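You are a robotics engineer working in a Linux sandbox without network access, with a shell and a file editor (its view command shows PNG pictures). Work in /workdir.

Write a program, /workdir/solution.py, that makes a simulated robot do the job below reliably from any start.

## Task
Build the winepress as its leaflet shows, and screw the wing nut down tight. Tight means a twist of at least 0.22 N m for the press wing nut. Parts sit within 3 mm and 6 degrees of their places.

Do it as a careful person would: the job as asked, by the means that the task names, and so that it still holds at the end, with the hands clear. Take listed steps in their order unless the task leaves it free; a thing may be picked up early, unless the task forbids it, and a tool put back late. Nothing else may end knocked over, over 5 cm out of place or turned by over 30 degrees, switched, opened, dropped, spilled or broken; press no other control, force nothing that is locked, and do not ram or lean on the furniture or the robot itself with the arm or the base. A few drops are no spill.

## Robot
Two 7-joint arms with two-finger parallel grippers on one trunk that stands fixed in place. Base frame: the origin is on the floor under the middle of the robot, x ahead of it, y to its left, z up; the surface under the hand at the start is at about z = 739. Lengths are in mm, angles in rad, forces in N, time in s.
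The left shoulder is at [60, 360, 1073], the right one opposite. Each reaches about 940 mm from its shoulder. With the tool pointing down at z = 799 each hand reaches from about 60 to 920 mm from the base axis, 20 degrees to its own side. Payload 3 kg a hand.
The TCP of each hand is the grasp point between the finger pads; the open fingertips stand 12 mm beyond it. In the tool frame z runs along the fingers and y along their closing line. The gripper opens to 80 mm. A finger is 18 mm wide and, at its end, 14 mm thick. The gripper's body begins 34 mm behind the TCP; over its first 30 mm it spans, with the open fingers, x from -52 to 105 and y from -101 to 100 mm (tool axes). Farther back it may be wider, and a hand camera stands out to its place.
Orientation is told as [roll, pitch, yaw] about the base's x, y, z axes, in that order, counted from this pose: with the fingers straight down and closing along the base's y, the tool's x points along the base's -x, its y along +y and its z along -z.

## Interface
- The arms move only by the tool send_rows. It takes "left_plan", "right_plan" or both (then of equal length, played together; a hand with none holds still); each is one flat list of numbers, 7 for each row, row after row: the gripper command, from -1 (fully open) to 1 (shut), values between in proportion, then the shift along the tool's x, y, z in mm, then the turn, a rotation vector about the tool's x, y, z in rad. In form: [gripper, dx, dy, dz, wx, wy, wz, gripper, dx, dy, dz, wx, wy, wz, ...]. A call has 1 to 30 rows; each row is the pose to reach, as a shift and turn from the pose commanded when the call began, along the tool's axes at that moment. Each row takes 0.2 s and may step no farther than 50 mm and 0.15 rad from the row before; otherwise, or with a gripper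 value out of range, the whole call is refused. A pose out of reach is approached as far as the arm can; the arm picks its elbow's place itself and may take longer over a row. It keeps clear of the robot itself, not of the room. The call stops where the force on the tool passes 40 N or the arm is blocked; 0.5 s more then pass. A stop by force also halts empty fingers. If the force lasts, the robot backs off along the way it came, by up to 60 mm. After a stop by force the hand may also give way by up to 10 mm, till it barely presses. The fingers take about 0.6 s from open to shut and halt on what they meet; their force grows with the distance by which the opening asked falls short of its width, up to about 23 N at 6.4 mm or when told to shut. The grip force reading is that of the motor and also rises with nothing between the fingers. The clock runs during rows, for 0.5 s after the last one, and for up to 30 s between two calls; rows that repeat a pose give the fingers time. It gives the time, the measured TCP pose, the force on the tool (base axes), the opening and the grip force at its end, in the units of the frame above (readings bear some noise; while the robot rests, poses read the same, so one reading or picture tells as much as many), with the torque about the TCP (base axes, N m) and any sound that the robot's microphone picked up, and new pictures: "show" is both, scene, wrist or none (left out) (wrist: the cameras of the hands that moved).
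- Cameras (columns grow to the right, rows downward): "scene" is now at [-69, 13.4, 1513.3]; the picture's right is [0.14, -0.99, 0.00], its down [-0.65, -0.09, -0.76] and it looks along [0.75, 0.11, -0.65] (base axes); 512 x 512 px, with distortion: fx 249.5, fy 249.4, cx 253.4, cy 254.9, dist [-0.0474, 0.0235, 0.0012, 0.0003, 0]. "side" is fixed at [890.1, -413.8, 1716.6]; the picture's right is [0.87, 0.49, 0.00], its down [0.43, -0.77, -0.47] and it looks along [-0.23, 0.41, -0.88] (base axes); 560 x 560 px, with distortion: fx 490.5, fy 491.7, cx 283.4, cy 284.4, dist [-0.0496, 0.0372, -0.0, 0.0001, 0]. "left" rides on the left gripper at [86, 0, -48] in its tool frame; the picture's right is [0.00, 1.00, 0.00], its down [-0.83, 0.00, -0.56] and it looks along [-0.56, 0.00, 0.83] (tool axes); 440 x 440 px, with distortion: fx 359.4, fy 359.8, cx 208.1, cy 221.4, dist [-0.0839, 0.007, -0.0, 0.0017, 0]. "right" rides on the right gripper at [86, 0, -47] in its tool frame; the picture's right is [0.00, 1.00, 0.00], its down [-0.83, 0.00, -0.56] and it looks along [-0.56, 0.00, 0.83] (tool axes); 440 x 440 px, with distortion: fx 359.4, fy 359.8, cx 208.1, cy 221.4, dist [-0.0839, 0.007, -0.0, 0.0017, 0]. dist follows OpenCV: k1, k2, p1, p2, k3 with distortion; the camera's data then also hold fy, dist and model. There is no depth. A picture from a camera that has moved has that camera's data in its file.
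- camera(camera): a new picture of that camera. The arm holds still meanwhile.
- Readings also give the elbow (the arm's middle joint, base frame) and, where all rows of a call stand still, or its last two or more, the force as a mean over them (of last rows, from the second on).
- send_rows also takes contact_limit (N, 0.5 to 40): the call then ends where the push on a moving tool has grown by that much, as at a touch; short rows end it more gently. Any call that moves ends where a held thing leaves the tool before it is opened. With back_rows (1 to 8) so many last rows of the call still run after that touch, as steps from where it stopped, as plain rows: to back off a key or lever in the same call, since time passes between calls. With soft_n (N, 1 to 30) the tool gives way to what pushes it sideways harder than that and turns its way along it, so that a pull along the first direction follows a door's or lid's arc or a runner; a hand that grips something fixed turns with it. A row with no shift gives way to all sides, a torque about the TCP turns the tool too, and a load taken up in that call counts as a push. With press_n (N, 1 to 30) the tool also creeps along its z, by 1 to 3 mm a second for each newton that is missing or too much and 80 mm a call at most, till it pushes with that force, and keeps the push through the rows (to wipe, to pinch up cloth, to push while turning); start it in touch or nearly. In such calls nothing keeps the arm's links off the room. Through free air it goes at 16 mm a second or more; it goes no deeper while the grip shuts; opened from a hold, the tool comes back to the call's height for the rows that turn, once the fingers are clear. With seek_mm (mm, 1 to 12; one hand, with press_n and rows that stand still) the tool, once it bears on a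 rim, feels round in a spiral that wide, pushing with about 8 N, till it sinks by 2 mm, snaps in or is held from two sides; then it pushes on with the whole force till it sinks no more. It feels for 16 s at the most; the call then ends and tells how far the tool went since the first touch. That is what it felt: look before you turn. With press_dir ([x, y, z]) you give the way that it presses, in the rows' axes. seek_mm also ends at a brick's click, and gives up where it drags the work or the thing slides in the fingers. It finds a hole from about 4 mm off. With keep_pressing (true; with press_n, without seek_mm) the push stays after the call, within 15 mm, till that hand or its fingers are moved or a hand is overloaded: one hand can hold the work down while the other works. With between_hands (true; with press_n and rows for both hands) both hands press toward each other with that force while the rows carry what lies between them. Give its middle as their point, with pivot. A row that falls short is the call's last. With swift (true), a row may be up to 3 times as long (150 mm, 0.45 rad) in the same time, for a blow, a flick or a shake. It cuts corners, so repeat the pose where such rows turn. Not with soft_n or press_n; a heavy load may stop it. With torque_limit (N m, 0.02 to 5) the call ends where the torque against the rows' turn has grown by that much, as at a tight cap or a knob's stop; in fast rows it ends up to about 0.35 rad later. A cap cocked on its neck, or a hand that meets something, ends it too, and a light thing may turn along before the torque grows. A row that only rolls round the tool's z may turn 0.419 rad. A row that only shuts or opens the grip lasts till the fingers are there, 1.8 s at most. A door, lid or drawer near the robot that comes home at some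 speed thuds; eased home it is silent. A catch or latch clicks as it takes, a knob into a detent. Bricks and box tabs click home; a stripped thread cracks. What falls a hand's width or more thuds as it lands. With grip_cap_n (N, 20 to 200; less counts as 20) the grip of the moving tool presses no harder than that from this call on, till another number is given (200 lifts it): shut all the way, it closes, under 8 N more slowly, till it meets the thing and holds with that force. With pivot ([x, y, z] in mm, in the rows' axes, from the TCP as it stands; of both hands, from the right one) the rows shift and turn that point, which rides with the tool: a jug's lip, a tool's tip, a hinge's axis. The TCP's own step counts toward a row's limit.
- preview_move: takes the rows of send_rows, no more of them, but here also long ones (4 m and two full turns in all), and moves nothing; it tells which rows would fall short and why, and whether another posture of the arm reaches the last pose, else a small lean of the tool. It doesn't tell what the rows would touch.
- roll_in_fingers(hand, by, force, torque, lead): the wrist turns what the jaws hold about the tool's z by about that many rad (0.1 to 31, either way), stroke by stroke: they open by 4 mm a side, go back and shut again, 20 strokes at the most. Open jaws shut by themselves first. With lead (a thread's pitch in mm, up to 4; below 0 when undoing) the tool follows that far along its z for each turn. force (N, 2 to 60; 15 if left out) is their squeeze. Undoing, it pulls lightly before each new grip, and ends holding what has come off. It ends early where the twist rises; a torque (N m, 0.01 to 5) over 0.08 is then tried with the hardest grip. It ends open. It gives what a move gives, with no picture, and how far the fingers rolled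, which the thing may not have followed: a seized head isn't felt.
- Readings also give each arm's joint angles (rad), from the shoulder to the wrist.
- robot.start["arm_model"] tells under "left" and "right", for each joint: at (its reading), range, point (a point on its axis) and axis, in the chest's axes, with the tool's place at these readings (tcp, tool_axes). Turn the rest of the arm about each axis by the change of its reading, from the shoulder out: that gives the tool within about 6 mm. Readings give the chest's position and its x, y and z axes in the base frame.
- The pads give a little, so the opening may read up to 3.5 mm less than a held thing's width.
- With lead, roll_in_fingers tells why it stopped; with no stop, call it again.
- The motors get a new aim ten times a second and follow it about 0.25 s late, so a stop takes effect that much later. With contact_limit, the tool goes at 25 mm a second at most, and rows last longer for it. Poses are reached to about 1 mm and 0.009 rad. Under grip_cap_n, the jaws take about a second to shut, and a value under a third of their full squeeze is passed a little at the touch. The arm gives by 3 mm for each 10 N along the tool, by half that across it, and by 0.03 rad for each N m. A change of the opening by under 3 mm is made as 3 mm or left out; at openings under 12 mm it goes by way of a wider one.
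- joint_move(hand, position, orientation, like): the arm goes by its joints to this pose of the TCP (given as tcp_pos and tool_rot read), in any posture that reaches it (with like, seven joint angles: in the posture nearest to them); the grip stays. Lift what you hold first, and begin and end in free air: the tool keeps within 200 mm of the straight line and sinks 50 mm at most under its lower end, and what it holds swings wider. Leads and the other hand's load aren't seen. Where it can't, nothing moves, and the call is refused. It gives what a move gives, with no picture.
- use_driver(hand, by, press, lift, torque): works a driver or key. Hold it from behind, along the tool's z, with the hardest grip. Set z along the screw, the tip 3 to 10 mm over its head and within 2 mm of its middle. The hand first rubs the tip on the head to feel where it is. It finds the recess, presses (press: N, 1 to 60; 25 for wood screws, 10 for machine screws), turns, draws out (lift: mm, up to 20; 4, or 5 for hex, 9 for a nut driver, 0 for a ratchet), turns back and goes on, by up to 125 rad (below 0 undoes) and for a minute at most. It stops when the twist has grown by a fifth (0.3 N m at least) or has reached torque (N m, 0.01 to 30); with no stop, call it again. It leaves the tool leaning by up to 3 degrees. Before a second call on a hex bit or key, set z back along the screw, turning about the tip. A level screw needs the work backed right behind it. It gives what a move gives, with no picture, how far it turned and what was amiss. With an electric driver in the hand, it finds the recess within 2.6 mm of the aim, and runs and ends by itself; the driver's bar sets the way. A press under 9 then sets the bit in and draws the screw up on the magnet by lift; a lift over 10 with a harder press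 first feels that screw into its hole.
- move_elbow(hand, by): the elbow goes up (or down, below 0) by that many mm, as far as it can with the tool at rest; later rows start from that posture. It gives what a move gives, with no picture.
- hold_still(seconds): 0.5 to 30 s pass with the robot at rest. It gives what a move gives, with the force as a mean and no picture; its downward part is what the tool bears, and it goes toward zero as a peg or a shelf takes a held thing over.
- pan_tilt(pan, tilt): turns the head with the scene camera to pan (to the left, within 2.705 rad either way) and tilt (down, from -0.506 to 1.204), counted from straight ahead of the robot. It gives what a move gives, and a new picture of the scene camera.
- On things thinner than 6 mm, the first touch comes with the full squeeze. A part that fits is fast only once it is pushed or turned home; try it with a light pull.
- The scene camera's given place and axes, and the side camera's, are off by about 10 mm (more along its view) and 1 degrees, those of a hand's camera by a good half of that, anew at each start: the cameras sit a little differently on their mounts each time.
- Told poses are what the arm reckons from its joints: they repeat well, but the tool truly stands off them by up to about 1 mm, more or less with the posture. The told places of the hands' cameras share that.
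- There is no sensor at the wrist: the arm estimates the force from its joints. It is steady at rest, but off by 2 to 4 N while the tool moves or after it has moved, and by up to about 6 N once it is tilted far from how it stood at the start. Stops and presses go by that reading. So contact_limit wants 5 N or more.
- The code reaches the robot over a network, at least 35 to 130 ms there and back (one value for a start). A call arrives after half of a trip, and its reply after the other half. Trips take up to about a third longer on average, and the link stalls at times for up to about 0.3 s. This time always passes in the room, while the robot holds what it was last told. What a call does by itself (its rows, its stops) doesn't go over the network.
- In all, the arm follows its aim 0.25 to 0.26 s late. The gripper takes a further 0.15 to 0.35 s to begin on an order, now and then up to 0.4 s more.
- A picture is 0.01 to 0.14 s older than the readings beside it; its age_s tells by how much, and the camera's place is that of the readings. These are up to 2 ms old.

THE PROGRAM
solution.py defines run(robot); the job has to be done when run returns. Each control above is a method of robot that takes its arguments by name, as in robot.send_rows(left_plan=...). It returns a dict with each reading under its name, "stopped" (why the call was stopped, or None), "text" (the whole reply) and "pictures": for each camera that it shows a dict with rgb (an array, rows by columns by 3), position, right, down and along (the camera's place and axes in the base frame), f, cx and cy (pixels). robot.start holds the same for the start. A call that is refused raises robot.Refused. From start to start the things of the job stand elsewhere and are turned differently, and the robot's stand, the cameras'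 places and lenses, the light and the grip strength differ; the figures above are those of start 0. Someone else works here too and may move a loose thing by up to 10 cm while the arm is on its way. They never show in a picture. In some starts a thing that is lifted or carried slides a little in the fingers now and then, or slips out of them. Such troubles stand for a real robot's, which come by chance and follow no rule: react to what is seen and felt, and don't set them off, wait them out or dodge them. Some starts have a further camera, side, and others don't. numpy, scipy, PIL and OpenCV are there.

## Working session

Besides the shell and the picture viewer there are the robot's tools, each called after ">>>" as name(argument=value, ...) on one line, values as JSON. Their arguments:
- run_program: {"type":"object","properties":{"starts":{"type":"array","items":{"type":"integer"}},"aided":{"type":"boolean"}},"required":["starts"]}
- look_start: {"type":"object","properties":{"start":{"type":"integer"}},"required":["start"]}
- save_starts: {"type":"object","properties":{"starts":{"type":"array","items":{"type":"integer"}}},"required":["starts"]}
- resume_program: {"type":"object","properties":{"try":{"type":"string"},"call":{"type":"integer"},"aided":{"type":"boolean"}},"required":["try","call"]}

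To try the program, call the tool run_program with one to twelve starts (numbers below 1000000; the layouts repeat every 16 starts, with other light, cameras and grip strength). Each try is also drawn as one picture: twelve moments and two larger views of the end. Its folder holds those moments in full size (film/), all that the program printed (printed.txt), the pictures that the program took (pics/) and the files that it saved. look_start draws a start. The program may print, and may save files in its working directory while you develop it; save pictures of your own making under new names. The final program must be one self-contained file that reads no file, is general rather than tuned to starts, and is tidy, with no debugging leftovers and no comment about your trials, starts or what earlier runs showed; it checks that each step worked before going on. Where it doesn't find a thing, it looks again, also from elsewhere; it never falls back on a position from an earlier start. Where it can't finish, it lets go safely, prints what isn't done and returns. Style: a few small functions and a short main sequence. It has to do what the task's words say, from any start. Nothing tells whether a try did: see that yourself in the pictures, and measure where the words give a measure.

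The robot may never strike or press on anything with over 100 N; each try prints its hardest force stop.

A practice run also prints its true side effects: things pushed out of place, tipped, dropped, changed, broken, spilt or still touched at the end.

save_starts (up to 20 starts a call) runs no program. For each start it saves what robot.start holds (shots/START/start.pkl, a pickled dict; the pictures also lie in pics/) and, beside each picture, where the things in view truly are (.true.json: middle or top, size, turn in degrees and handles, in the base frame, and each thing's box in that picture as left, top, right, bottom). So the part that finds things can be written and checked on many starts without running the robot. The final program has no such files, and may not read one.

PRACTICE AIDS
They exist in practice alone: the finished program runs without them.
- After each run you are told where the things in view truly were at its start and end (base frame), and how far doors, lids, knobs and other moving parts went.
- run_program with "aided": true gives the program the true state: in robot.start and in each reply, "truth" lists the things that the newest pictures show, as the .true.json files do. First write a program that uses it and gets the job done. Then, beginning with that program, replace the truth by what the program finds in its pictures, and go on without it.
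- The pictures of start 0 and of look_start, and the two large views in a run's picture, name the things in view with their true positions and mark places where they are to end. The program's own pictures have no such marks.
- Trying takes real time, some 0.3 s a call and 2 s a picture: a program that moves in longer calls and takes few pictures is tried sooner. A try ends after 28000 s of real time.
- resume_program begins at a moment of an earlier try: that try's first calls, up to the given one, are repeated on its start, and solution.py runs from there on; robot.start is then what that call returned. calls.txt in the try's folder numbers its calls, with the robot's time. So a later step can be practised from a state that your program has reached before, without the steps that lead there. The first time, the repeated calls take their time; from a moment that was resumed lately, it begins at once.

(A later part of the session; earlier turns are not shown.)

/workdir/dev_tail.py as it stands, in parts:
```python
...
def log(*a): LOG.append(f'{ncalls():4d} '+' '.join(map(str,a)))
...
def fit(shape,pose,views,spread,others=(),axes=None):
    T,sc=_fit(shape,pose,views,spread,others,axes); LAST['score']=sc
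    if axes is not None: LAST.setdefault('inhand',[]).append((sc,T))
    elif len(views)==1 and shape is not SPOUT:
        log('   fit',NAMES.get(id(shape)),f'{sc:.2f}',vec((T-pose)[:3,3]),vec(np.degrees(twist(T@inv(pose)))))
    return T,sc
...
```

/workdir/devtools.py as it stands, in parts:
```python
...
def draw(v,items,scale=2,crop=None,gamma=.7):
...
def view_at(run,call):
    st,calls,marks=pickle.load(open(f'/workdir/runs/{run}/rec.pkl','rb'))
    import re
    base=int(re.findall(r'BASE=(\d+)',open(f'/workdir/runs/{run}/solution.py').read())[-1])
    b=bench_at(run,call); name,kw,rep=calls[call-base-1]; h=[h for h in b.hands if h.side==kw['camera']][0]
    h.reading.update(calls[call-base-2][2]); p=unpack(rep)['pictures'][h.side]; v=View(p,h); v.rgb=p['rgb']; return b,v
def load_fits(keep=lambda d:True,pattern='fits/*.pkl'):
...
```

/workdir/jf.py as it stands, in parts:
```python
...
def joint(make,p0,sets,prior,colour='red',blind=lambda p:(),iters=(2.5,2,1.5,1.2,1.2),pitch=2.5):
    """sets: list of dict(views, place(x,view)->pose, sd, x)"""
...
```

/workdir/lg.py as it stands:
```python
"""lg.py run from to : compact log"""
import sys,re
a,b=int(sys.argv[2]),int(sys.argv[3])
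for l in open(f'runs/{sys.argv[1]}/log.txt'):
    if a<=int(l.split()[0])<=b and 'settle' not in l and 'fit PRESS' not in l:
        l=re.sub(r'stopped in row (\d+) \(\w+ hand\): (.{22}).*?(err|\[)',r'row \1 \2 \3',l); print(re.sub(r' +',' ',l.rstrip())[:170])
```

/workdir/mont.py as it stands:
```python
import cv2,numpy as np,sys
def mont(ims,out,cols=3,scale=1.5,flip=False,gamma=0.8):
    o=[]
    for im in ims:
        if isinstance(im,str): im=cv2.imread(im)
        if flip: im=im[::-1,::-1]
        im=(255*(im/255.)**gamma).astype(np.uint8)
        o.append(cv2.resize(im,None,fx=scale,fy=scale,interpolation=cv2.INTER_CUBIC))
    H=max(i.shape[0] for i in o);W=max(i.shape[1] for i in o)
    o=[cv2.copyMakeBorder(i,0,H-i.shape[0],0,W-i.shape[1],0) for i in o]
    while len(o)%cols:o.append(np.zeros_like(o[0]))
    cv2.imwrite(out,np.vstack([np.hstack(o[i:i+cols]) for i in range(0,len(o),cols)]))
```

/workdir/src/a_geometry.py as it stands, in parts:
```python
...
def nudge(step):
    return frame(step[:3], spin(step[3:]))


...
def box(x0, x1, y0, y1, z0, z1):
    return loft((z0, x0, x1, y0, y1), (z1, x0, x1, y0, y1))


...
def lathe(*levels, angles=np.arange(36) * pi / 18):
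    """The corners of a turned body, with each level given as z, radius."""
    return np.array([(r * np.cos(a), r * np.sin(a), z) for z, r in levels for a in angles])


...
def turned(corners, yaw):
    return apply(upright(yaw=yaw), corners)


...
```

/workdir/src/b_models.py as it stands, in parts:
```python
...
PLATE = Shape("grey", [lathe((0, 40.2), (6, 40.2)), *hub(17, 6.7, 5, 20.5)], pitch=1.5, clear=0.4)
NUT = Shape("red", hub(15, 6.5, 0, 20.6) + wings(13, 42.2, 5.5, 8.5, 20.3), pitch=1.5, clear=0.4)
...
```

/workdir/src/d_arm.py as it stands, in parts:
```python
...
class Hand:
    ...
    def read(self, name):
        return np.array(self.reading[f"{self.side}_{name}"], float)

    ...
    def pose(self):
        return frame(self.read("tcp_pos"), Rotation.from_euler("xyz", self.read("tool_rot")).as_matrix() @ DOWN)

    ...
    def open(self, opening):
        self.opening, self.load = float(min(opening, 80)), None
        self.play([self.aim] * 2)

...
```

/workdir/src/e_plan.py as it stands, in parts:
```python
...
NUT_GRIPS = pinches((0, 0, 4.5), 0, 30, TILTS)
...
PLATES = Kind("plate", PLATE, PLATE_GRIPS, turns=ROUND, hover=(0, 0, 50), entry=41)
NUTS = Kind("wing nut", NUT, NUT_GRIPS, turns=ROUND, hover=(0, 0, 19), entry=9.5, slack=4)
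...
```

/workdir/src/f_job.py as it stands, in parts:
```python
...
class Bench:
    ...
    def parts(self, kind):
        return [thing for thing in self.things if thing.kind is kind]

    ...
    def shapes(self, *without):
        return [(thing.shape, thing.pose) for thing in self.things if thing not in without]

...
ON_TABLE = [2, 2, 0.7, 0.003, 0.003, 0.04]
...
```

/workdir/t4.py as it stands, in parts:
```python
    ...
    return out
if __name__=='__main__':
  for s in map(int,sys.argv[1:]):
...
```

```bash
cd /workdir && grep -vn "fit \|held\|gap\|set_in\|stands" runs/021_start19/log.txt | cut -c1-190 | sed 's/^[0-9]*://' | head -70; echo; python lg.py 021_start19 765 810
```

```text
  24 calib left (1.9 2.5 12.0) [719.9 100.6 738.8 y0 l-0.0,0.1]
  49 calib right (-5.5 3.3 -11.5) [718.2 98.9 738.7 y-0 l-0.0,0.1]
  50 things True PRE(720 101) RAC(707 -102) RAC(755 286) LEA(949 -102) HOO(659 480) BOA(540 -262) BOA(643 -238) BLO(781 -275) BLO(823 -167) BLO(802 -226) BLO(816 -346) PLA(835 433) NUT(679
  50 MOVE board right w20.1 tilt 0.40  [643.2 -237.9 739.2 y-92 l-0.0,0.0] -> [720.5 100.7 794.8 y-90 l-0.0,0.1]
  88 MOVE board right w20.1 tilt 0.30  [540.4 -261.6 739.6 y-77 l0.0,0.0] -> [719.5 100.7 794.8 y90 l-0.0,0.1]
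 115 MOVE block right w20.2 tilt 0.30  [816.1 -346.5 739.6 y12 l-0.0,0.0] -> [720.1 74.6 823.8 y0 l-0.0,0.1]
 147 MOVE block right w20.2 tilt 0.30  [780.7 -275.0 740.1 y-12 l0.0,0.0] -> [720.0 126.8 823.7 y0 l-0.0,0.1]
 184 MOVE block right w20.2 tilt 0.00 RELAY [801.8 -226.4 740.0 y173 l-0.0,0.0] -> [610.0 -260.0 739.0 y135 l0.0,0.0]
 203    play right dict_keys(['contact_limit']) stopped in row 6 (right hand): the force on the tool changed by as much as  err (0.7 -0.2 4.0) F (-1.5 -0.5 1.2) z 758.7
 208 MOVE block left w20.2 tilt 0.30  [610.5 -259.8 738.8 y135 l0.1,0.3] -> [693.9 100.6 848.8 y90 l-0.0,0.1]
 241 MOVE block right w30 tilt 0.50 RELAY [822.7 -167.1 739.7 y-173 l-0.0,0.0] -> [610.0 -260.0 739.0 y180 l0.0,0.0]
 268    play right dict_keys(['contact_limit']) stopped in row 6 (right hand): the force on the tool changed by as much as  err (0.8 -1.5 3.5) F (0.9 0.3 -0.6) z 779.6
 273 MOVE block left w20.2 tilt 0.40  [610.9 -260.8 738.9 y-180 l0.0,0.3] -> [746.1 100.7 848.7 y90 l-0.0,0.1]
 307 MOVE stave left w10 tilt 0.15  [855.2 288.1 749.5 y-179 l-0.0,0.1] -> [698.5 166.2 794.8 y108 l-0.0,0.1]
 340 MOVE stave right w10 tilt 0.15  [806.9 -100.5 749.2 y-179 l0.1,-0.2] -> [741.4 35.1 794.8 y108 l-0.0,0.1]
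 379 MOVE stave left w10 tilt 0.15  [805.2 287.2 749.6 y-179 l-0.0,0.1] -> [741.2 166.3 794.7 y-108 l-0.0,0.1]
 418 MOVE stave right w10 tilt 0.15  [756.9 -101.2 749.1 y-179 l0.1,-0.2] -> [698.8 35.0 794.8 y-108 l-0.0,0.1]
 441 HELD 0.73 (3.7 -2.1 0.3) (-0.0 0.7 0.1)
 455 MOVE stave left w10 tilt 0.15  [755.2 286.2 749.7 y-179 l-0.0,0.1] -> [664.1 141.1 794.8 y144 l-0.0,0.1]
 496 MOVE stave left w10 tilt -0.15  [706.9 -101.8 748.9 y-179 l0.1,-0.2] -> [775.7 141.3 794.7 y-144 l-0.0,0.1]
 542 HUNT stave 4 0.85 [706.4 -101.0 751.7 y-1 l0.1,0.2] 10
 542 RELOCATED (706.6 -101.1 800.7) [([708.0, -101.0, 798.0], 0.0, 0)] [([708.0, -101.0, 798.0], 0.0, 0)]
 542 MOVE stave left w10 tilt -0.15  [706.4 -101.0 751.7 y-1 l0.1,0.2] -> [775.7 141.3 794.7 y36 l-0.0,0.1]
 573 MOVE stave left w10 tilt 0.00  [656.9 -102.5 748.8 y-179 l0.1,-0.2] -> [651.0 100.5 794.8 y-180 l-0.0,0.1]
 605 MOVE stave left w10 tilt 0.00  [705.2 285.3 749.8 y-179 l-0.0,0.1] -> [789.0 100.8 794.7 y-180 l-0.0,0.1]
 640 MOVE stave left w10 tilt 0.15  [606.9 -103.2 748.6 y-179 l0.1,-0.2] -> [664.2 60.0 794.8 y-144 l-0.0,0.1]
 672 MOVE stave left w10 tilt 0.15  [655.2 284.3 749.9 y-179 l-0.0,0.1] -> [775.9 60.2 794.7 y144 l-0.0,0.1]
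 707 MOVE hoop left w29 tilt 0.20  [659.4 479.5 739.2 y-5 l-0.1,-0.0] -> [720.1 100.7 860.8 y-90 l-0.0,0.1]
 739 MOVE plate left w34 tilt 0.00  [835.5 432.7 739.7 y40 l-0.0,0.0] -> [720.1 100.7 878.8 y30 l-0.0,0.1]
 770 MOVE wing nut right w30 tilt -0.20  [678.8 -383.5 739.0 y21 l-0.0,-0.0] -> [720.1 100.7 910.2 y30 l-0.0,0.1]
 790 HELD 0.53 (5.7 -1.3 2.0) (-0.1 25.2 -0.2)
 793 HELD 0.60 (14.1 0.4 4.8) (0.3 16.1 0.4)
 796 ASIDE
 796 EMPTY_HANDS None
 796 ASIDE
 797    play right dict_keys(['contact_limit']) stopped in row 9 (right hand): the force on the tool changed by as much as  err (-0.3 -0.5 185.5) F (-0.7 -0.7 -0.9) z 939.5

 765 set_in -0.1
 770 fit PLATE 0.83 (-0.0 -0.4 0.1) (0.2 -0.3 -0.1)
 770 stands [-0.0 -0.4 140.1 y30 l0.2,-0.3]
 770 MOVE wing nut right w30 tilt -0.20 [678.8 -383.5 739.0 y21 l-0.0,-0.0] -> [720.1 100.7 910.2 y30 l-0.0,0.1]
 779 fit NUT 0.71 (1.5 0.9 0.1) (0.0 -0.0 -0.2)
 784 gap 29.8 force 24.4
 790 HELD 0.53 (5.7 -1.3 2.0) (-0.1 25.2 -0.2)
 793 HELD 0.60 (14.1 0.4 4.8) (0.3 16.1 0.4)
 796 held 0.42 (0.5 -0.5 -1.0) (0.2 1.9 0.1)
 796 ASIDE
 796 EMPTY_HANDS None
 796 ASIDE
 797 play right dict_keys(['contact_limit']) row 9 the force on the tool err (-0.3 -0.5 185.5) F (-0.7 -0.7 -0.9) z 939.5
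```

View /workdir/runs/021_start19/film.png

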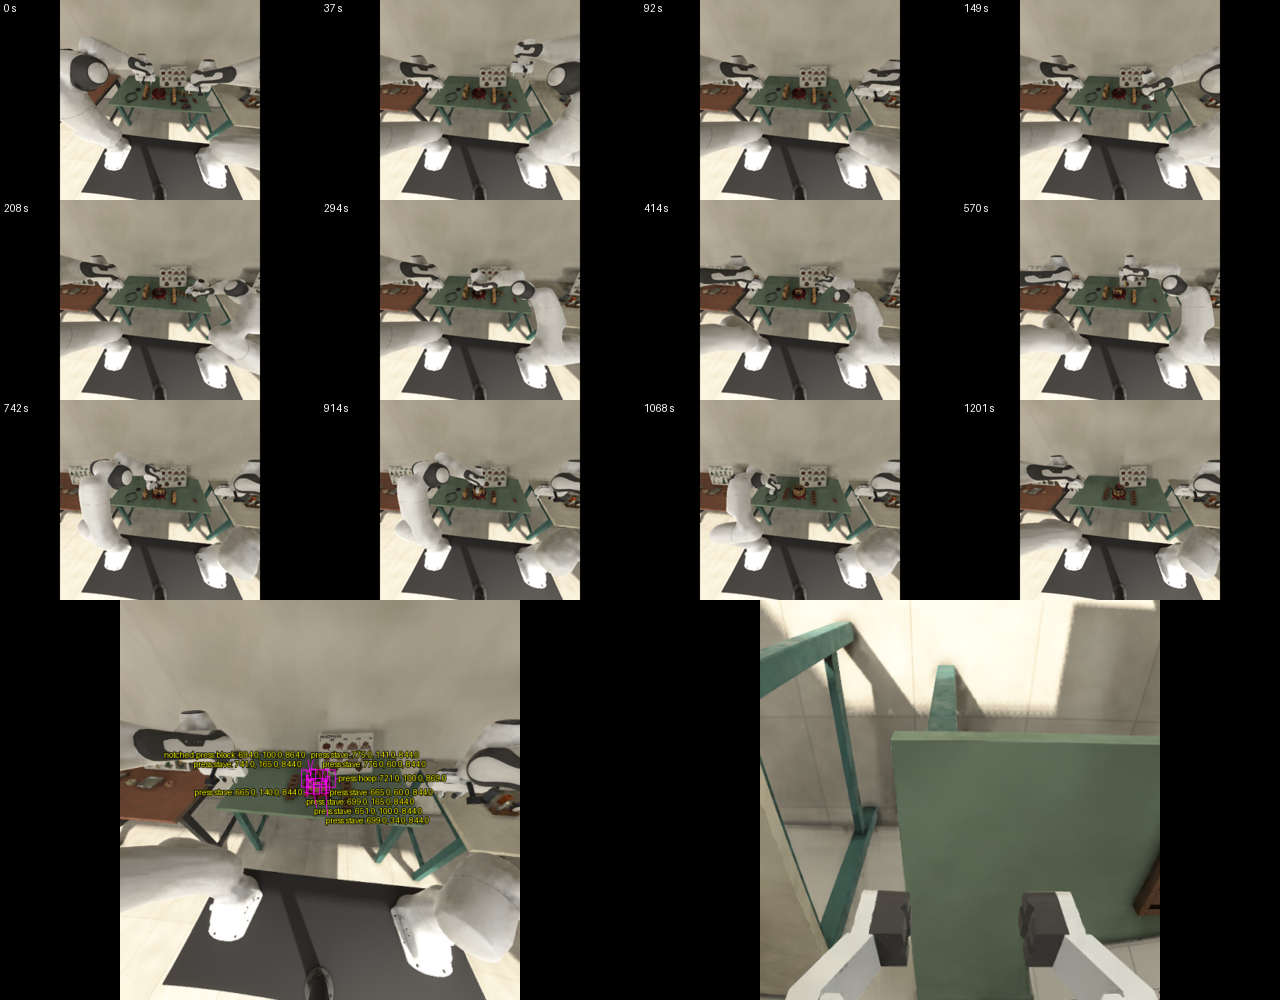

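```bash
cd /workdir && cat devtools.py; python lg.py 021_start19 496 545; ls runs/021_start19/pics | tail -8
```

```text
import pickle,glob,time,json,sys,os
import numpy as np, cv2
exec(''.join(open(f).read() for f in sorted(glob.glob('/workdir/src/*.py'))))
from devlib import *
from mont import mont
np.set_printoptions(precision=3,suppress=True,linewidth=170)
def load_views(run):
    st,calls,marks=pickle.load(open(f'{run}/rec.pkl','rb'))
    class R: start=unpack(st)
    H={s:Hand(R,s) for s in SIDES}; out=[]
    for i,(name,kw,rep) in enumerate(calls):
        if isinstance(rep,tuple): continue
        rep=unpack(rep)
        for h in H.values(): h.reading.update(rep)
        if name=='camera':
            p=rep['pictures'][kw['camera']]; v=View(p,H[kw['camera']]); v.rgb=p['rgb']; v.call=i+1; out.append(v)
    return H,out
def draw(v,items,scale=2,crop=None,gamma=.7):
    im=cv2.resize((255*(v.rgb[:,:,::-1]/255.)**gamma).astype(np.uint8),None,fx=scale,fy=scale,interpolation=cv2.INTER_CUBIC); pts=[np.zeros((0,2))]
    for s,T in items:
        k=v.visible(s,T,[o for o in items if o[1] is not T])
        uv=(v.pixels(apply(T,s.points[k]))+.5)*scale-.5; pts.append(uv)
        for p in uv: cv2.circle(im,tuple(np.round(p*8).astype(int)),5,(255,255,0),-1,cv2.LINE_AA,3)
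    if crop:
        P=np.vstack(pts); c=P.mean(0).astype(int) if len(P) else np.array([0,0]); c=np.clip(c,crop//2,len(im)-crop//2); im=im[c[1]-crop//2:c[1]+crop//2,c[0]-crop//2:c[0]+crop//2]
    return im[::-1,::-1].copy()
def show(T):
    y,l=yaw_and_lean(T[:3,:3]); return f'[{T[0,3]:.1f} {T[1,3]:.1f} {T[2,3]:.1f} yaw {np.degrees(y):.1f} lean {np.degrees(l[0]):.1f},{np.degrees(l[1]):.1f}]'
def truth(s):
    th={}
    for f in glob.glob(f'/workdir/shots/{s%16}/pics/*.true.json'):
        for t in json.load(open(f))['things']: th[(t['name'],tuple(t['centre']))]=t
    return list(th.values())
def bench_at(run,call):
    st,calls,marks=pickle.load(open(f'/workdir/runs/{run}/rec.pkl','rb'))
    class R: start=unpack(st)
    b=Bench(R); s=[m for n,m in marks if n<=call][-1]; G=globals()
    for sh,k,d in s['things']:
        t=Thing(G[sh],None,G.get(k)); t.__dict__.update(d); b.things.append(t)
    b.press=b.things[0]
    for h,d in zip(b.hands,s['hands']): h.__dict__.update(d)
    return b
def why(b,part,pose,hand,gap):
    """which thing and which box are nearest"""
    out=[]
    for t in b.things:
        if t is part: continue
        r=Room([t])
        for i,bx in enumerate(gripper_boxes(gap)):
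            out.append((min(r.clearance(raised(pose,h),bx[None]) for h in (0,12,25,45,70,100)),[k for k,v in globals().items() if v is t.shape][0],i))
    c=min(out); return f'{c[0]:.1f} {c[1]} box{c[2]} reach {hand.spare_reach(pose):.0f}/{hand.spare_reach(raised(pose,LOOK_HEIGHT)):.0f} wrist {hand.wrist_turn(pose):.2f}'
def view_at(run,call):
    st,calls,marks=pickle.load(open(f'/workdir/runs/{run}/rec.pkl','rb'))
    import re
    base=int(re.findall(r'BASE=(\d+)',open(f'/workdir/runs/{run}/solution.py').read())[-1])
    b=bench_at(run,call); name,kw,rep=calls[call-base-1]; h=[h for h in b.hands if h.side==kw['camera']][0]
    h.reading.update(calls[call-base-2][2]); p=unpack(rep)['pictures'][h.side]; v=View(p,h); v.rgb=p['rgb']; return b,v
def load_fits(keep=lambda d:True,pattern='fits/*.pkl'):
    out=[]; G=globals()
    for f in sorted(glob.glob('/workdir/'+pattern)):
        for d in pickle.load(open(f,'rb')):
            if not keep(d): continue
            class R: start={**d['reading']}
            h=Hand(R,d['side']); h.mount=d['mount']; h.table_tint=d['tint']
            p=unpack(d['png'])['pictures'][d['side']]; v=View(p,h); v.rgb=p['rgb']
            d.update(view=v,S=G[d['shape']],O=[(G[s],q) for s,q in d['others']]); out.append(d)
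    return out
 496 fit STAVE 0.87 (-0.6 -0.9 2.0) (-0.0 0.2 0.4)
 496 stands [-56.4 39.7 58.0 y144 l-0.0,0.2] ([665.0, 140.0, 844.0], -36.0, 0)
 496 MOVE stave left w10 tilt -0.15 [706.9 -101.8 748.9 y-179 l0.1,-0.2] -> [775.7 141.3 794.7 y-144 l-0.0,0.1]
 502 fit STAVE 0.83 (0.4 1.5 0.3) (-0.0 0.1 -0.2)
 514 gap 9.2 force 25.7
 515 SLIPPED row 4 the held thing left th [707.3 -101.4 862.5 y-89 l171.7,2.7] 0.0
 542 HUNT stave 4 0.85 [706.4 -101.0 751.7 y-1 l0.1,0.2] 10
 542 RELOCATED (706.6 -101.1 800.7) [([708.0, -101.0, 798.0], 0.0, 0)] [([708.0, -101.0, 798.0], 0.0, 0)]
 542 MOVE stave left w10 tilt -0.15 [706.4 -101.0 751.7 y-1 l0.1,0.2] -> [775.7 141.3 794.7 y36 l-0.0,0.1]
836_right.json
836_right.png
847_right.json
847_right.png
850_right.json
850_right.png
854_right.json
854_right.png
```

```bash
cd /workdir && cat > v1.py <<'E'
from devtools import *
ims=[]
b,v=view_at('021_start19',779); nut=b.parts(NUTS)[0]
T,sc=fit(NUT,nut.pose,[v],ON_TABLE,b.shapes(nut)); ims.append(draw(v,[(NUT,T)],2,440))
g=[g for g in NUT_GRIPS if abs(np.arcsin(g.pose[2,0])+.2)<.01]
for c in (790,793,796):
    b,v=view_at('021_start19',c); ims.append(draw(v,[(NUT,v.tool@inv(g[0].pose))],2,440))
cv2.imwrite('v.png',np.vstack([np.hstack(ims[:2]),np.hstack(ims[2:])]))
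E
python v1.py
```

```text
(no output)
```

View /workdir/v.png

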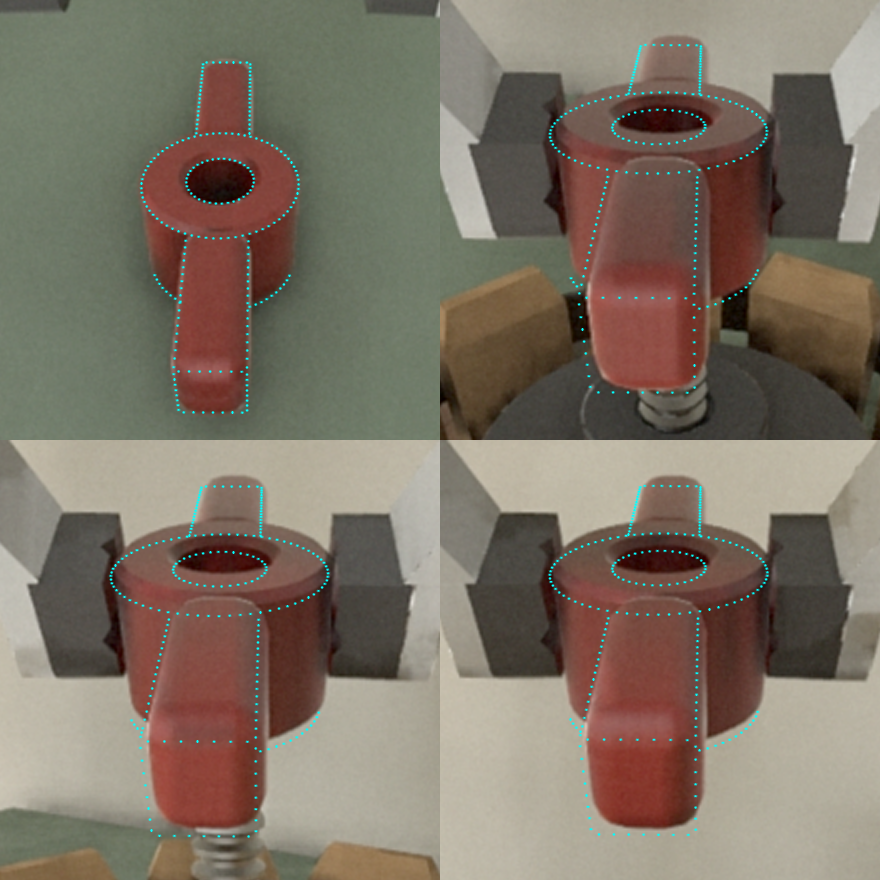

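```bash
cd /workdir && grep -i "MOVE\| held\|set_in\|NOT IN" runs/021_start19/log.txt | sed -E 's/ +/ /g; s/\[.*//' | awk '/MOVE/{printf "\n%s %s %s %s %s:",$1,$3,$4,$5,$7;next}{$1="";printf "%s;",$0}' | sed 's/held //g' | cut -c1-200; echo; cat jf.py | head -60; ls fits
```

```text
50 board right w20.1 0.40: 0.85 (0.6 0.5 -0.6) (0.6 0.1 -0.1); 0.79 (-0.6 -0.3 0.0) (0.1 0.0 0.1); set_in -0.7;
88 board right w20.1 0.30: 0.84 (-2.0 -0.3 -1.0) (0.2 0.7 -0.4); set_in -0.1;
115 block right w20.2 0.30: 0.86 (0.2 1.5 0.2) (0.1 -0.7 -0.2); set_in -0.4;
147 block right w20.2 0.30: 0.81 (-0.3 1.4 0.0) (0.3 0.1 -0.4); 0.85 (-0.6 0.0 0.5) (-0.0 -0.2 -0.1); 0.83 (0.2 -0.1 -0.1) (-0.0 0.1 -0.0); set_in -0.6;
184 block right w20.2 0.00: 0.87 (-1.5 -1.1 0.4) (0.0 -0.1 0.4); set_in 0.1;
208 block left w20.2 0.30: 0.76 (-0.6 -0.5 -0.0) (-0.2 -0.2 0.1); set_in -0.4;
241 block right w30 0.50: 0.86 (-0.4 -0.3 0.1) (-0.1 0.2 0.1); 0.87 (-0.2 0.1 0.3) (-0.1 -0.0 -0.0); set_in -0.5;
273 block left w20.2 0.40: 0.86 (-0.5 -0.6 -0.2) (-0.3 0.7 0.3); set_in -0.4;
307 stave left w10 0.15: 0.81 (1.0 0.4 0.3) (-0.5 0.5 0.0); set_in -0.3;
340 stave right w10 0.15: 0.88 (-0.7 1.0 0.0) (-0.2 -0.6 0.2); set_in -0.6;
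379 stave left w10 0.15: 0.95 (-0.2 0.0 -0.6) (0.2 -0.7 0.1); set_in -0.2;
418 stave right w10 0.15: HELD 0.73 (3.7 -2.1 0.3) (-0.0 0.7 0.1); 0.68 (0.8 0.2 -0.4) (-0.0 -0.2 0.0); set_in 0.1;
455 stave left w10 0.15: 0.75 (0.0 -0.4 -1.1) (0.2 -1.0 -0.0); 0.91 (-0.3 0.1 0.1) (-0.0 0.2 -0.1); set_in -0.3;
496 stave left w10 -0.15: SLIPPED stopped in row 4 (left hand): the thing left the tool; the commanded pose is now the measured one;
542 stave left w10 -0.15: 0.75 (-2.2 0.5 1.6) (0.2 -1.0 -0.2); 0.75 (0.1 0.1 -0.5) (-0.1 -0.5 -0.3); set_in -0.1;
573 stave left w10 0.00: 0.85 (-0.2 -0.3 -0.9) (0.3 -0.9 0.2); set_in 0.3;
605 stave left w10 0.00: 0.82 (-0.6 0.5 -0.1) (-0.4 -0.8 0.0); set_in -0.3;
640 stave left w10 0.15: 0.83 (0.2 -0.1 -1.4) (0.2 -0.9 -0.0); set_in -0.1;
672 stave left w10 0.15: 0.86 (-1.1 -0.1 0.2) (0.2 -0.7 0.1); set_in -1.2;
707 hoop left w29 0.20: 0.65 (-0.4 -1.0 -0.0) (0.1 -1.3 0.1); set_in 0.1;
739 plate left w34 0.00: 0.66 (-0.5 -0.3 1.2) (0.3 0.7 -0.0); set_in -0.1;
770 wing nut right tilt: HELD 0.53 (5.7 -1.3 2.0) (-0.1 25.2 -0.2); HELD 0.60 (14.1 0.4 4.8) (0.3 16.1 0.4); 0.42 (0.5 -0.5 -1.0) (0.2 1.9 0.1);

"""joint fit of a parametric shape over many calibration sets"""
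from t1 import *
import scipy.sparse as sp
def attach(shape,solids):
    """each edge point as a mix of two corners"""
    allc=np.vstack(solids); off=np.cumsum([0]+[len(s) for s in solids]); P=shape.points; best=np.full(len(P),9.); A=np.zeros(len(P),int); B=A.copy(); T=np.zeros(len(P))
    for s,o in zip(solids,off):
        h=ConvexHull(s); E={tuple(sorted((f[i],f[(i+1)%3]))) for f in h.simplices for i in range(3)}
        for a,b in E:
            d=s[b]-s[a]; t=(P-s[a])@d/(d@d); e=norm(P-s[a]-np.clip(t,0,1)[:,None]*d,axis=1)+abs(1-abs(shape.tangents@d)/norm(d))
            k=e<best-1e-9; best[k]=e[k]; A[k]=a+o; B[k]=b+o; T[k]=t[k]
    assert best.max()<.01,best.max()
    return lambda sol:(lambda c:c[A]*(1-T[:,None])+c[B]*T[:,None])(np.vstack(sol))
def joint(make,p0,sets,prior,colour='red',blind=lambda p:(),iters=(2.5,2,1.5,1.2,1.2),pitch=2.5):
    """sets: list of dict(views, place(x,view)->pose, sd, x)"""
    names=list(p0); p=dict(p0)
    for reach in iters:
        sol=make(p); shape=Shape(colour,sol,blind(p),pitch); pts=attach(shape,sol)
        dP=[(pts(make({**p,n:p[n]+.01}))-shape.points)/.01 for n in names]
        rows=[]
        for S in sets:
            J1,J2,O,W=[],[],[],[]
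            for v in S['views']:
                place=lambda x:S['place'](x,v)
                seen=v.visible(shape,place(S['x']),S.get('others',()))
                if len(seen)<20: continue
                pix,nrm,sl=linearise(v,shape,seen,place,S['x']); o,st=nearest_edges(v,pix,nrm,reach); T=place(S['x'])
                J2.append(np.array([((v.pixels(apply(T,shape.points[seen]+.05*d[seen]))-pix)*nrm).sum(1)/.05 for d in dP]).T); J1.append(sl); O.append(o); W.append(st)
            rows.append((np.vstack(J1),np.vstack(J2),np.concatenate(O),np.concatenate(W)))
        dp=np.zeros(len(names)); dx=[np.zeros(len(S['x'])) for S in sets]; pr=np.array([prior.get(n,2.) for n in names])
        for _ in range(5):
            H=np.diag(1/pr**2); g=H@np.array([p0[n]-p[n] for n in names]); keep=[]
            for S,(J1,J2,o,st),d in zip(sets,rows,dx):
                w=st/(1+(4*(o-J1@d-J2@dp)/reach)**2)/1.5**2; Pi=np.diag(1/np.square(S['sd']))
                A=inv(J1.T@(w[:,None]*J1)+Pi); B=J1.T@(w[:,None]*J2); a=J1.T@(w*o)-Pi@S['x']
                H=H+J2.T@(w[:,None]*J2)-B.T@A@B; g=g+J2.T@(w*o)-B.T@A@a; keep.append((A,B,a))
            dp=np.linalg.solve(H,g); dx=[A@(a-B@dp) for A,B,a in keep]
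        for n,d in zip(names,dp): p[n]+=d
        for S,d in zip(sets,dx): S['x']=S['x']+d
    sd=np.sqrt(np.diag(inv(H)))
    print(' '.join(f'{n}={p[n]:.2f}({s:.2f})' for n,s in zip(names,sd)))
    return p,shape
018_start17.pkl
018_start19.pkl
018_start20.pkl
018_start21.pkl
018_start22.pkl
018_start23.pkl
```

```bash
cd /workdir && cat > n1.py <<'E'
from devtools import *
src=open('jf.py').read().replace('from t1 import *',''); exec(src)
D=load_fits(lambda d:d['shape'] in('NUT','PLATE'))
print([(d['shape'],d['call'] if 'call' in d else '') for d in D][:30], D[0].keys())
E
python n1.py; cat xf.py
```

```text
[('PLATE', 907), ('PLATE', 929), ('PLATE', 935), ('PLATE', 946), ('PLATE', 949), ('PLATE', 960), ('NUT', 969), ('NUT', 983), ('NUT', 994), ('NUT', 1002), ('NUT', 1015), ('NUT', 1027), ('NUT', 1042), ('NUT', 1057), ('NUT', 1072), ('NUT', 1085), ('NUT', 1100), ('NUT', 1115), ('NUT', 1130), ('NUT', 1145), ('NUT', 1160), ('NUT', 1177), ('NUT', 1199), ('NUT', 1216)] dict_keys(['run', 'call', 'png', 'side', 'reading', 'mount', 'tint', 'shape', 'pose', 'spread', 'others', 'axes', 'T', 'score', 'by', 'view', 'S', 'O'])
"""xf.py run...: replays runs and stores every single-view fit in fits/RUN.pkl"""
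import sys,os,pickle
os.environ['OMP_NUM_THREADS']='1'; os.environ['OPENBLAS_NUM_THREADS']='1'
from devtools import *
os.makedirs('fits',exist_ok=True)
for run in sys.argv[1:]:
    run_dir='runs/'+run
    st,calls,marks=pickle.load(open(run_dir+'/rec.pkl','rb'))
    G={'__name__':'x'}; exec(open(run_dir+'/solution.py').read(),G); base=G['BASE']
    n,m=marks[0]
    G['RESUME']=m; P=Player(run_dir+'/rec.pkl',n-base); G['Player']=Player; G['Diverged']=Diverged
    out=[]; f0=G['fit']; N=G['NAMES']
    def fit_(shape,pose,views,spread,others=(),axes=None):
        T,sc=f0(shape,pose,views,spread,others,axes); v=views[0]
        if len(views)==1: out.append(dict(run=run,call=P.i+base,png=calls[P.i-1][2],side=v.hand.side,reading={k:x for k,x in v.hand.reading.items() if k not in('pictures','text')},mount=v.hand.mount,tint=v.hand.table_tint,shape=N[id(shape)],pose=pose,spread=spread,others=[(N[id(s)],p) for s,p in others],axes=axes,T=T,score=sc,by=sys._getframe(1).f_code.co_name))
        return T,sc
    G['fit']=fit_
    G['run'](P); print(run,len(out),G['LOG'][-1][:100],flush=True)
    pickle.dump(out,open(f'fits/{run}.pkl','wb'))
```

```bash
cd /workdir && cat > n1.py <<'E'
from devtools import *
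src=open('jf.py').read().replace('from t1 import *',''); exec(src)
D=load_fits(lambda d:d['shape'] in('NUT','PLATE'))
views={'NUT':[(d['view'],d['T']) for d in D if d['shape']=='NUT'],'PLATE':[(d['view'],d['T']) for d in D if d['shape']=='PLATE']}
b,v=view_at('021_start19',779); nut=b.parts(NUTS)[0]; views['NUT'].append((v,fit(NUT,nut.pose,[v],ON_TABLE)[0]))
g=[g for g in NUT_GRIPS if abs(np.arcsin(g.pose[2,0])+.2)<.01]
for c in (790,793,796):
    b,v=view_at('021_start19',c); views['NUT'].append((v,v.tool@inv(g[0].pose)))
for name,L in views.items():
    for v,T in L: v.hand.robot=None
pickle.dump(views,open('closeups.pkl','wb'))
ims=[draw(v,[(NUT,T)],2,300) for v,T in views['NUT'][:5]]+[draw(v,[(PLATE,T)],2,300) for v,T in views['PLATE'][:1]]
v,T=views['PLATE'][3]; big=draw(v,[(PLATE,T)],2,600)
cv2.imwrite('v.png',np.hstack([np.vstack([np.hstack(ims[:3]),np.hstack(ims[3:])]),big]))
print([(d['shape'][0],round(d['score'],2)) for d in D])
E
python n1.py
```

```text
[('P', np.float64(0.78)), ('P', np.float64(0.77)), ('P', np.float64(0.66)), ('P', np.float64(0.67)), ('P', np.float64(0.7)), ('P', np.float64(0.62)), ('N', np.float64(0.6)), ('N', np.float64(0.67)), ('N', np.float64(0.68)), ('N', np.float64(0.77)), ('N', np.float64(0.6)), ('N', np.float64(0.63)), ('N', np.float64(0.6)), ('N', np.float64(0.62)), ('N', np.float64(0.59)), ('N', np.float64(0.58)), ('N', np.float64(0.61)), ('N', np.float64(0.62)), ('N', np.float64(0.59)), ('N', np.float64(0.6)), ('N', np.float64(0.58)), ('N', np.float64(0.63)), ('N', np.float64(0.4)), ('N', np.float64(0.39))]
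```

View /workdir/v.png

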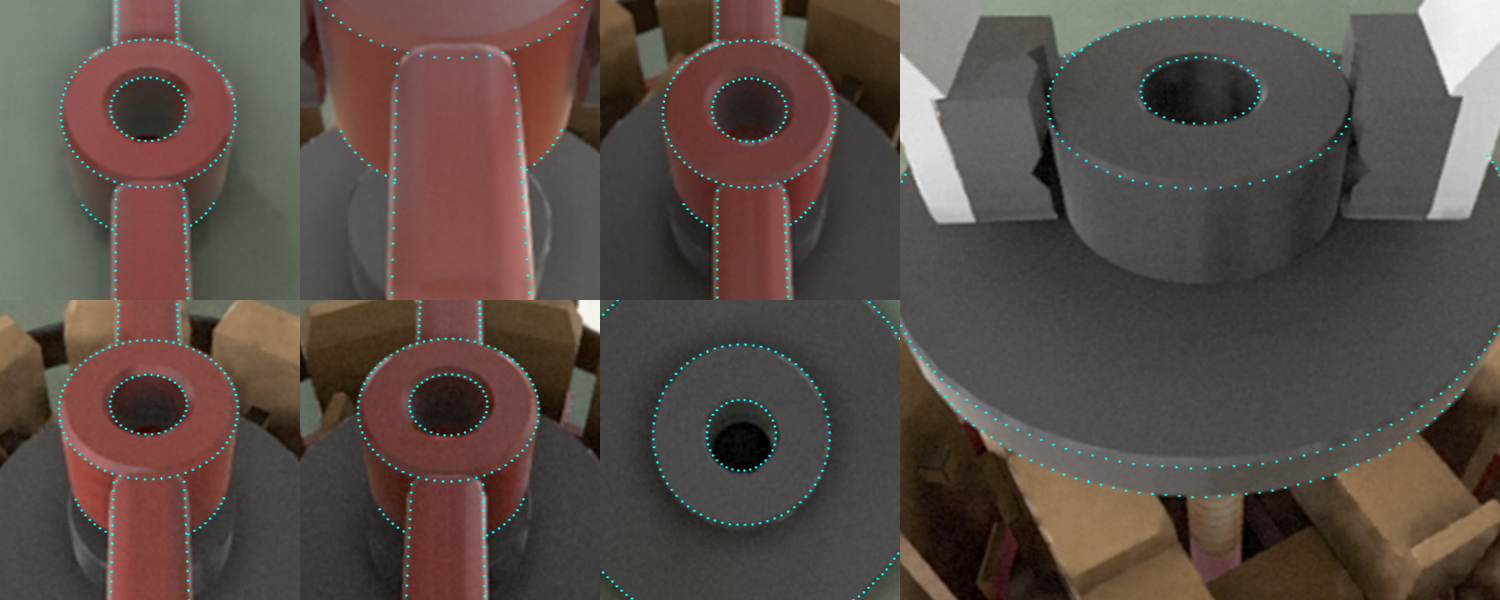

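```bash
cd /workdir && cat > n2.py <<'E'
from devtools import *
src=open('jf.py').read().replace('from t1 import *',''); exec(src)
V=pickle.load(open('closeups.pkl','rb'))
def rev(*levels,n=32):
    a=np.linspace(-pi,pi,n+1); return [lathe(*levels,angles=a[i:i+2]) for i in range(n)]
def cbox(x0,x1,y0,y1,z0,z1,k):
    return np.vstack([box(x0,x1,y0+k,y1-k,z0+k,z1-k),box(x0+k,x1-k,y0,y1,z0+k,z1-k),box(x0+k,x1-k,y0+k,y1-k,z0,z1)])
def nut(p):
    hub=rev((0,p['rh']),(0,p['R']-p['c']),(p['c'],p['R']),(p['H']-p['c'],p['R']),(p['H'],p['R']-p['c']),(p['H'],p['rm']),(p['H']-p['d'],p['rh']))
    w=cbox(11,p['L'],-p['w'],p['w'],p['z0'],p['z1'],p['k'])
    return hub+[w,turned(w,pi)]
_S=Shape
SOFT=[True]
class Shape(_S):
    def __init__(s,*a,**k):
        super().__init__(*a,**k)
        if s.colour=='red' and SOFT[0]: s.sharp=s.sharp&(norm(s.points[:,:2],axis=1)<15.6)
def sets(name,keep=slice(None)):
    out=[]
    for v,T in V[name][keep]:
        out.append(dict(views=[v],place=(lambda x,v,T=T:T@nudge(x)),sd=[1.5,1.5,1,.01,.02,.03],x=np.zeros(6)))
    return out
def scores(shape,name,S):
    return ' '.join(f"{fit(shape,s['place'](s['x'],0),s['views'],[1,1,1,.01,.02,.02])[1]:.2f}" for s in S)
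if __name__=='__main__':
  for soft in (True,False):
    SOFT[0]=soft; S=sets('NUT')
    p,sh=joint(nut,dict(R=15,c=1.1,H=21.3,rh=6.4,rm=7.7,d=1.3,L=42.2,w=5.9,z0=8,z1=20.5,k=1.3),S,dict(c=.4,k=.4,d=.4),iters=(4,3,2.5,2,1.5,1.2,1.2),pitch=1.5)
    print(scores(sh,'NUT',S)); 
    if soft: cv2.imwrite('v.png',np.hstack([draw(s['views'][0],[(sh,s['place'](s['x'],0))],2,480) for s in (S[1],S[3],S[-3])]))
  print(scores(NUT,'NUT',sets('NUT')))
E
time python n2.py
```

```text
R=15.00(0.05) c=1.24(0.03) H=22.40(0.15) rh=6.34(0.04) rm=7.53(0.04) d=1.38(0.07) L=41.87(0.17) w=6.12(0.02) z0=6.47(0.35) z1=21.89(0.17) k=2.44(0.08)
0.71 0.86 0.74 0.81 0.79 0.82 0.81 0.85 0.83 0.85 0.86 0.87 0.86 0.84 0.84 0.82 0.52 0.46 0.73 0.60 0.66 0.57
R=15.03(0.05) c=1.23(0.03) H=22.28(0.15) rh=6.35(0.04) rm=7.56(0.04) d=1.37(0.07) L=41.91(0.13) w=6.13(0.02) z0=7.95(0.23) z1=20.51(0.15) k=0.83(0.02)
0.63 0.62 0.64 0.67 0.66 0.71 0.69 0.68 0.71 0.69 0.72 0.73 0.69 0.68 0.69 0.70 0.36 0.31 0.65 0.43 0.42 0.42
0.64 0.67 0.70 0.73 0.56 0.63 0.58 0.57 0.63 0.59 0.60 0.58 0.58 0.56 0.56 0.59 0.36 0.30 0.66 0.42 0.49 0.33
real	0m9.747s
user	0m15.111s
sys	0m0.187s
```

View /workdir/v.png

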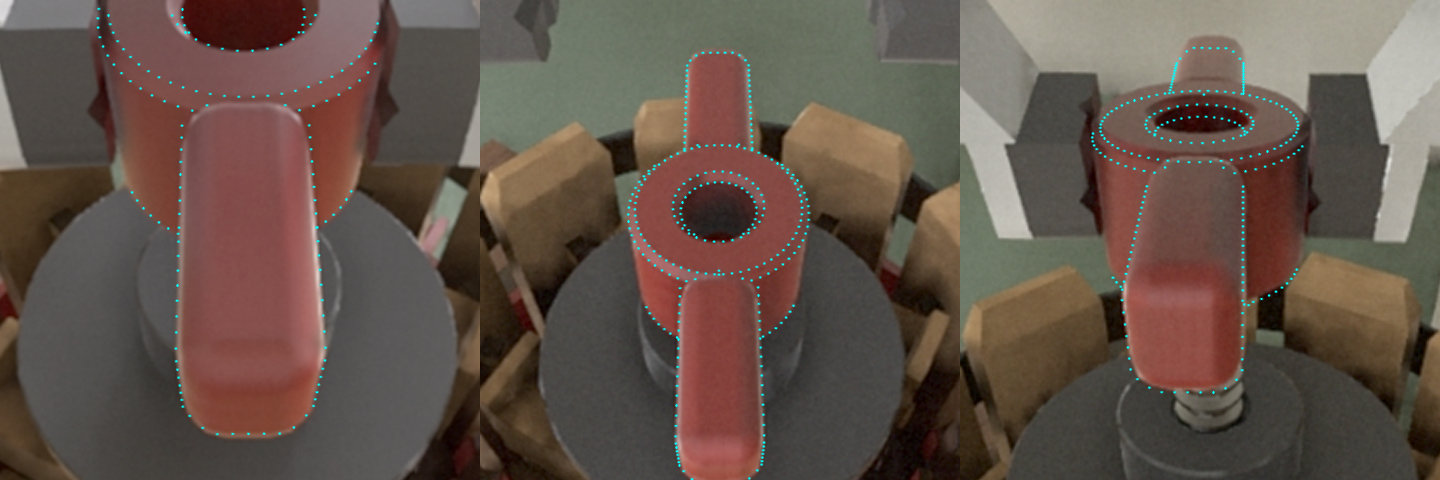

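```bash
cd /workdir && cat > n3.py <<'E'
from n2 import *
import n2
for c in [int(l.split()[0]) for l in open('runs/021_start19/log.txt') if 739<int(l.split()[0])<=770 and ('fit PLATE' in l)]:
    b,v=view_at('021_start19',c); pl=b.parts(PLATES)[0]; V['PLATE'].append((v,fit(PLATE,pl.pose,[v],ON_TABLE)[0]))
def plate(p):
    return [lathe((0,p['R']-p['c']),(p['c'],p['R']),(p['T']-p['c'],p['R']),(p['T'],p['R']-p['c']))]+rev((4,p['rh']),(4,p['r']),(p['H']-p['k'],p['r']),(p['H'],p['r']-p['k']),(p['H'],p['rh']+p['d']),(p['H']-p['d'],p['rh']))
def plate2(p):
    return [lathe((0,p['R']-p['c']),(p['c'],p['R']),(p['T']-p['c'],p['R']),(p['T'],p['R']-p['c']))]+rev((4,p['rh']),(4,p['r']),(p['H'],p['r']),(p['H'],p['rh']))
for mk,p0 in((plate,dict(R=40.3,c=.8,T=6,rh=6.6,r=17,H=20.5,k=.7,d=.7)),(plate2,dict(R=40.3,c=.8,T=6,rh=6.6,r=17,H=20.5))):
    S=sets('PLATE')
    p,sh=joint(mk,p0,S,dict(c=.3,k=.3,d=.3),colour='grey',iters=(4,3,2.5,2,1.5,1.2,1.2),pitch=1.5)
    print(scores(sh,'',S))
print(scores(PLATE,'',sets('PLATE')))
im=[draw(s['views'][0],[(sh,s['place'](s['x'],0))],2,600) for s in (S[2],S[-1])]
v,T=V['NUT'][17]
cv2.imwrite('v.png',np.hstack(im+[draw(v,[(NUT,T)],2,600)]))
E
time python n3.py
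```

```text
R=40.18(0.12) c=0.64(0.03) T=7.13(0.12) rh=6.65(0.04) r=17.15(0.06) H=20.63(0.12) k=0.02(0.04) d=0.03(0.04)
0.74 0.71 0.86 0.79 0.80 0.70 0.88 0.71
R=40.18(0.12) c=0.64(0.03) T=7.13(0.12) rh=6.65(0.05) r=17.16(0.06) H=20.63(0.12)
0.74 0.71 0.86 0.78 0.79 0.68 0.89 0.72
0.81 0.79 0.81 0.75 0.75 0.73 0.89 0.78
real	0m7.197s
user	0m11.177s
sys	0m0.190s
```

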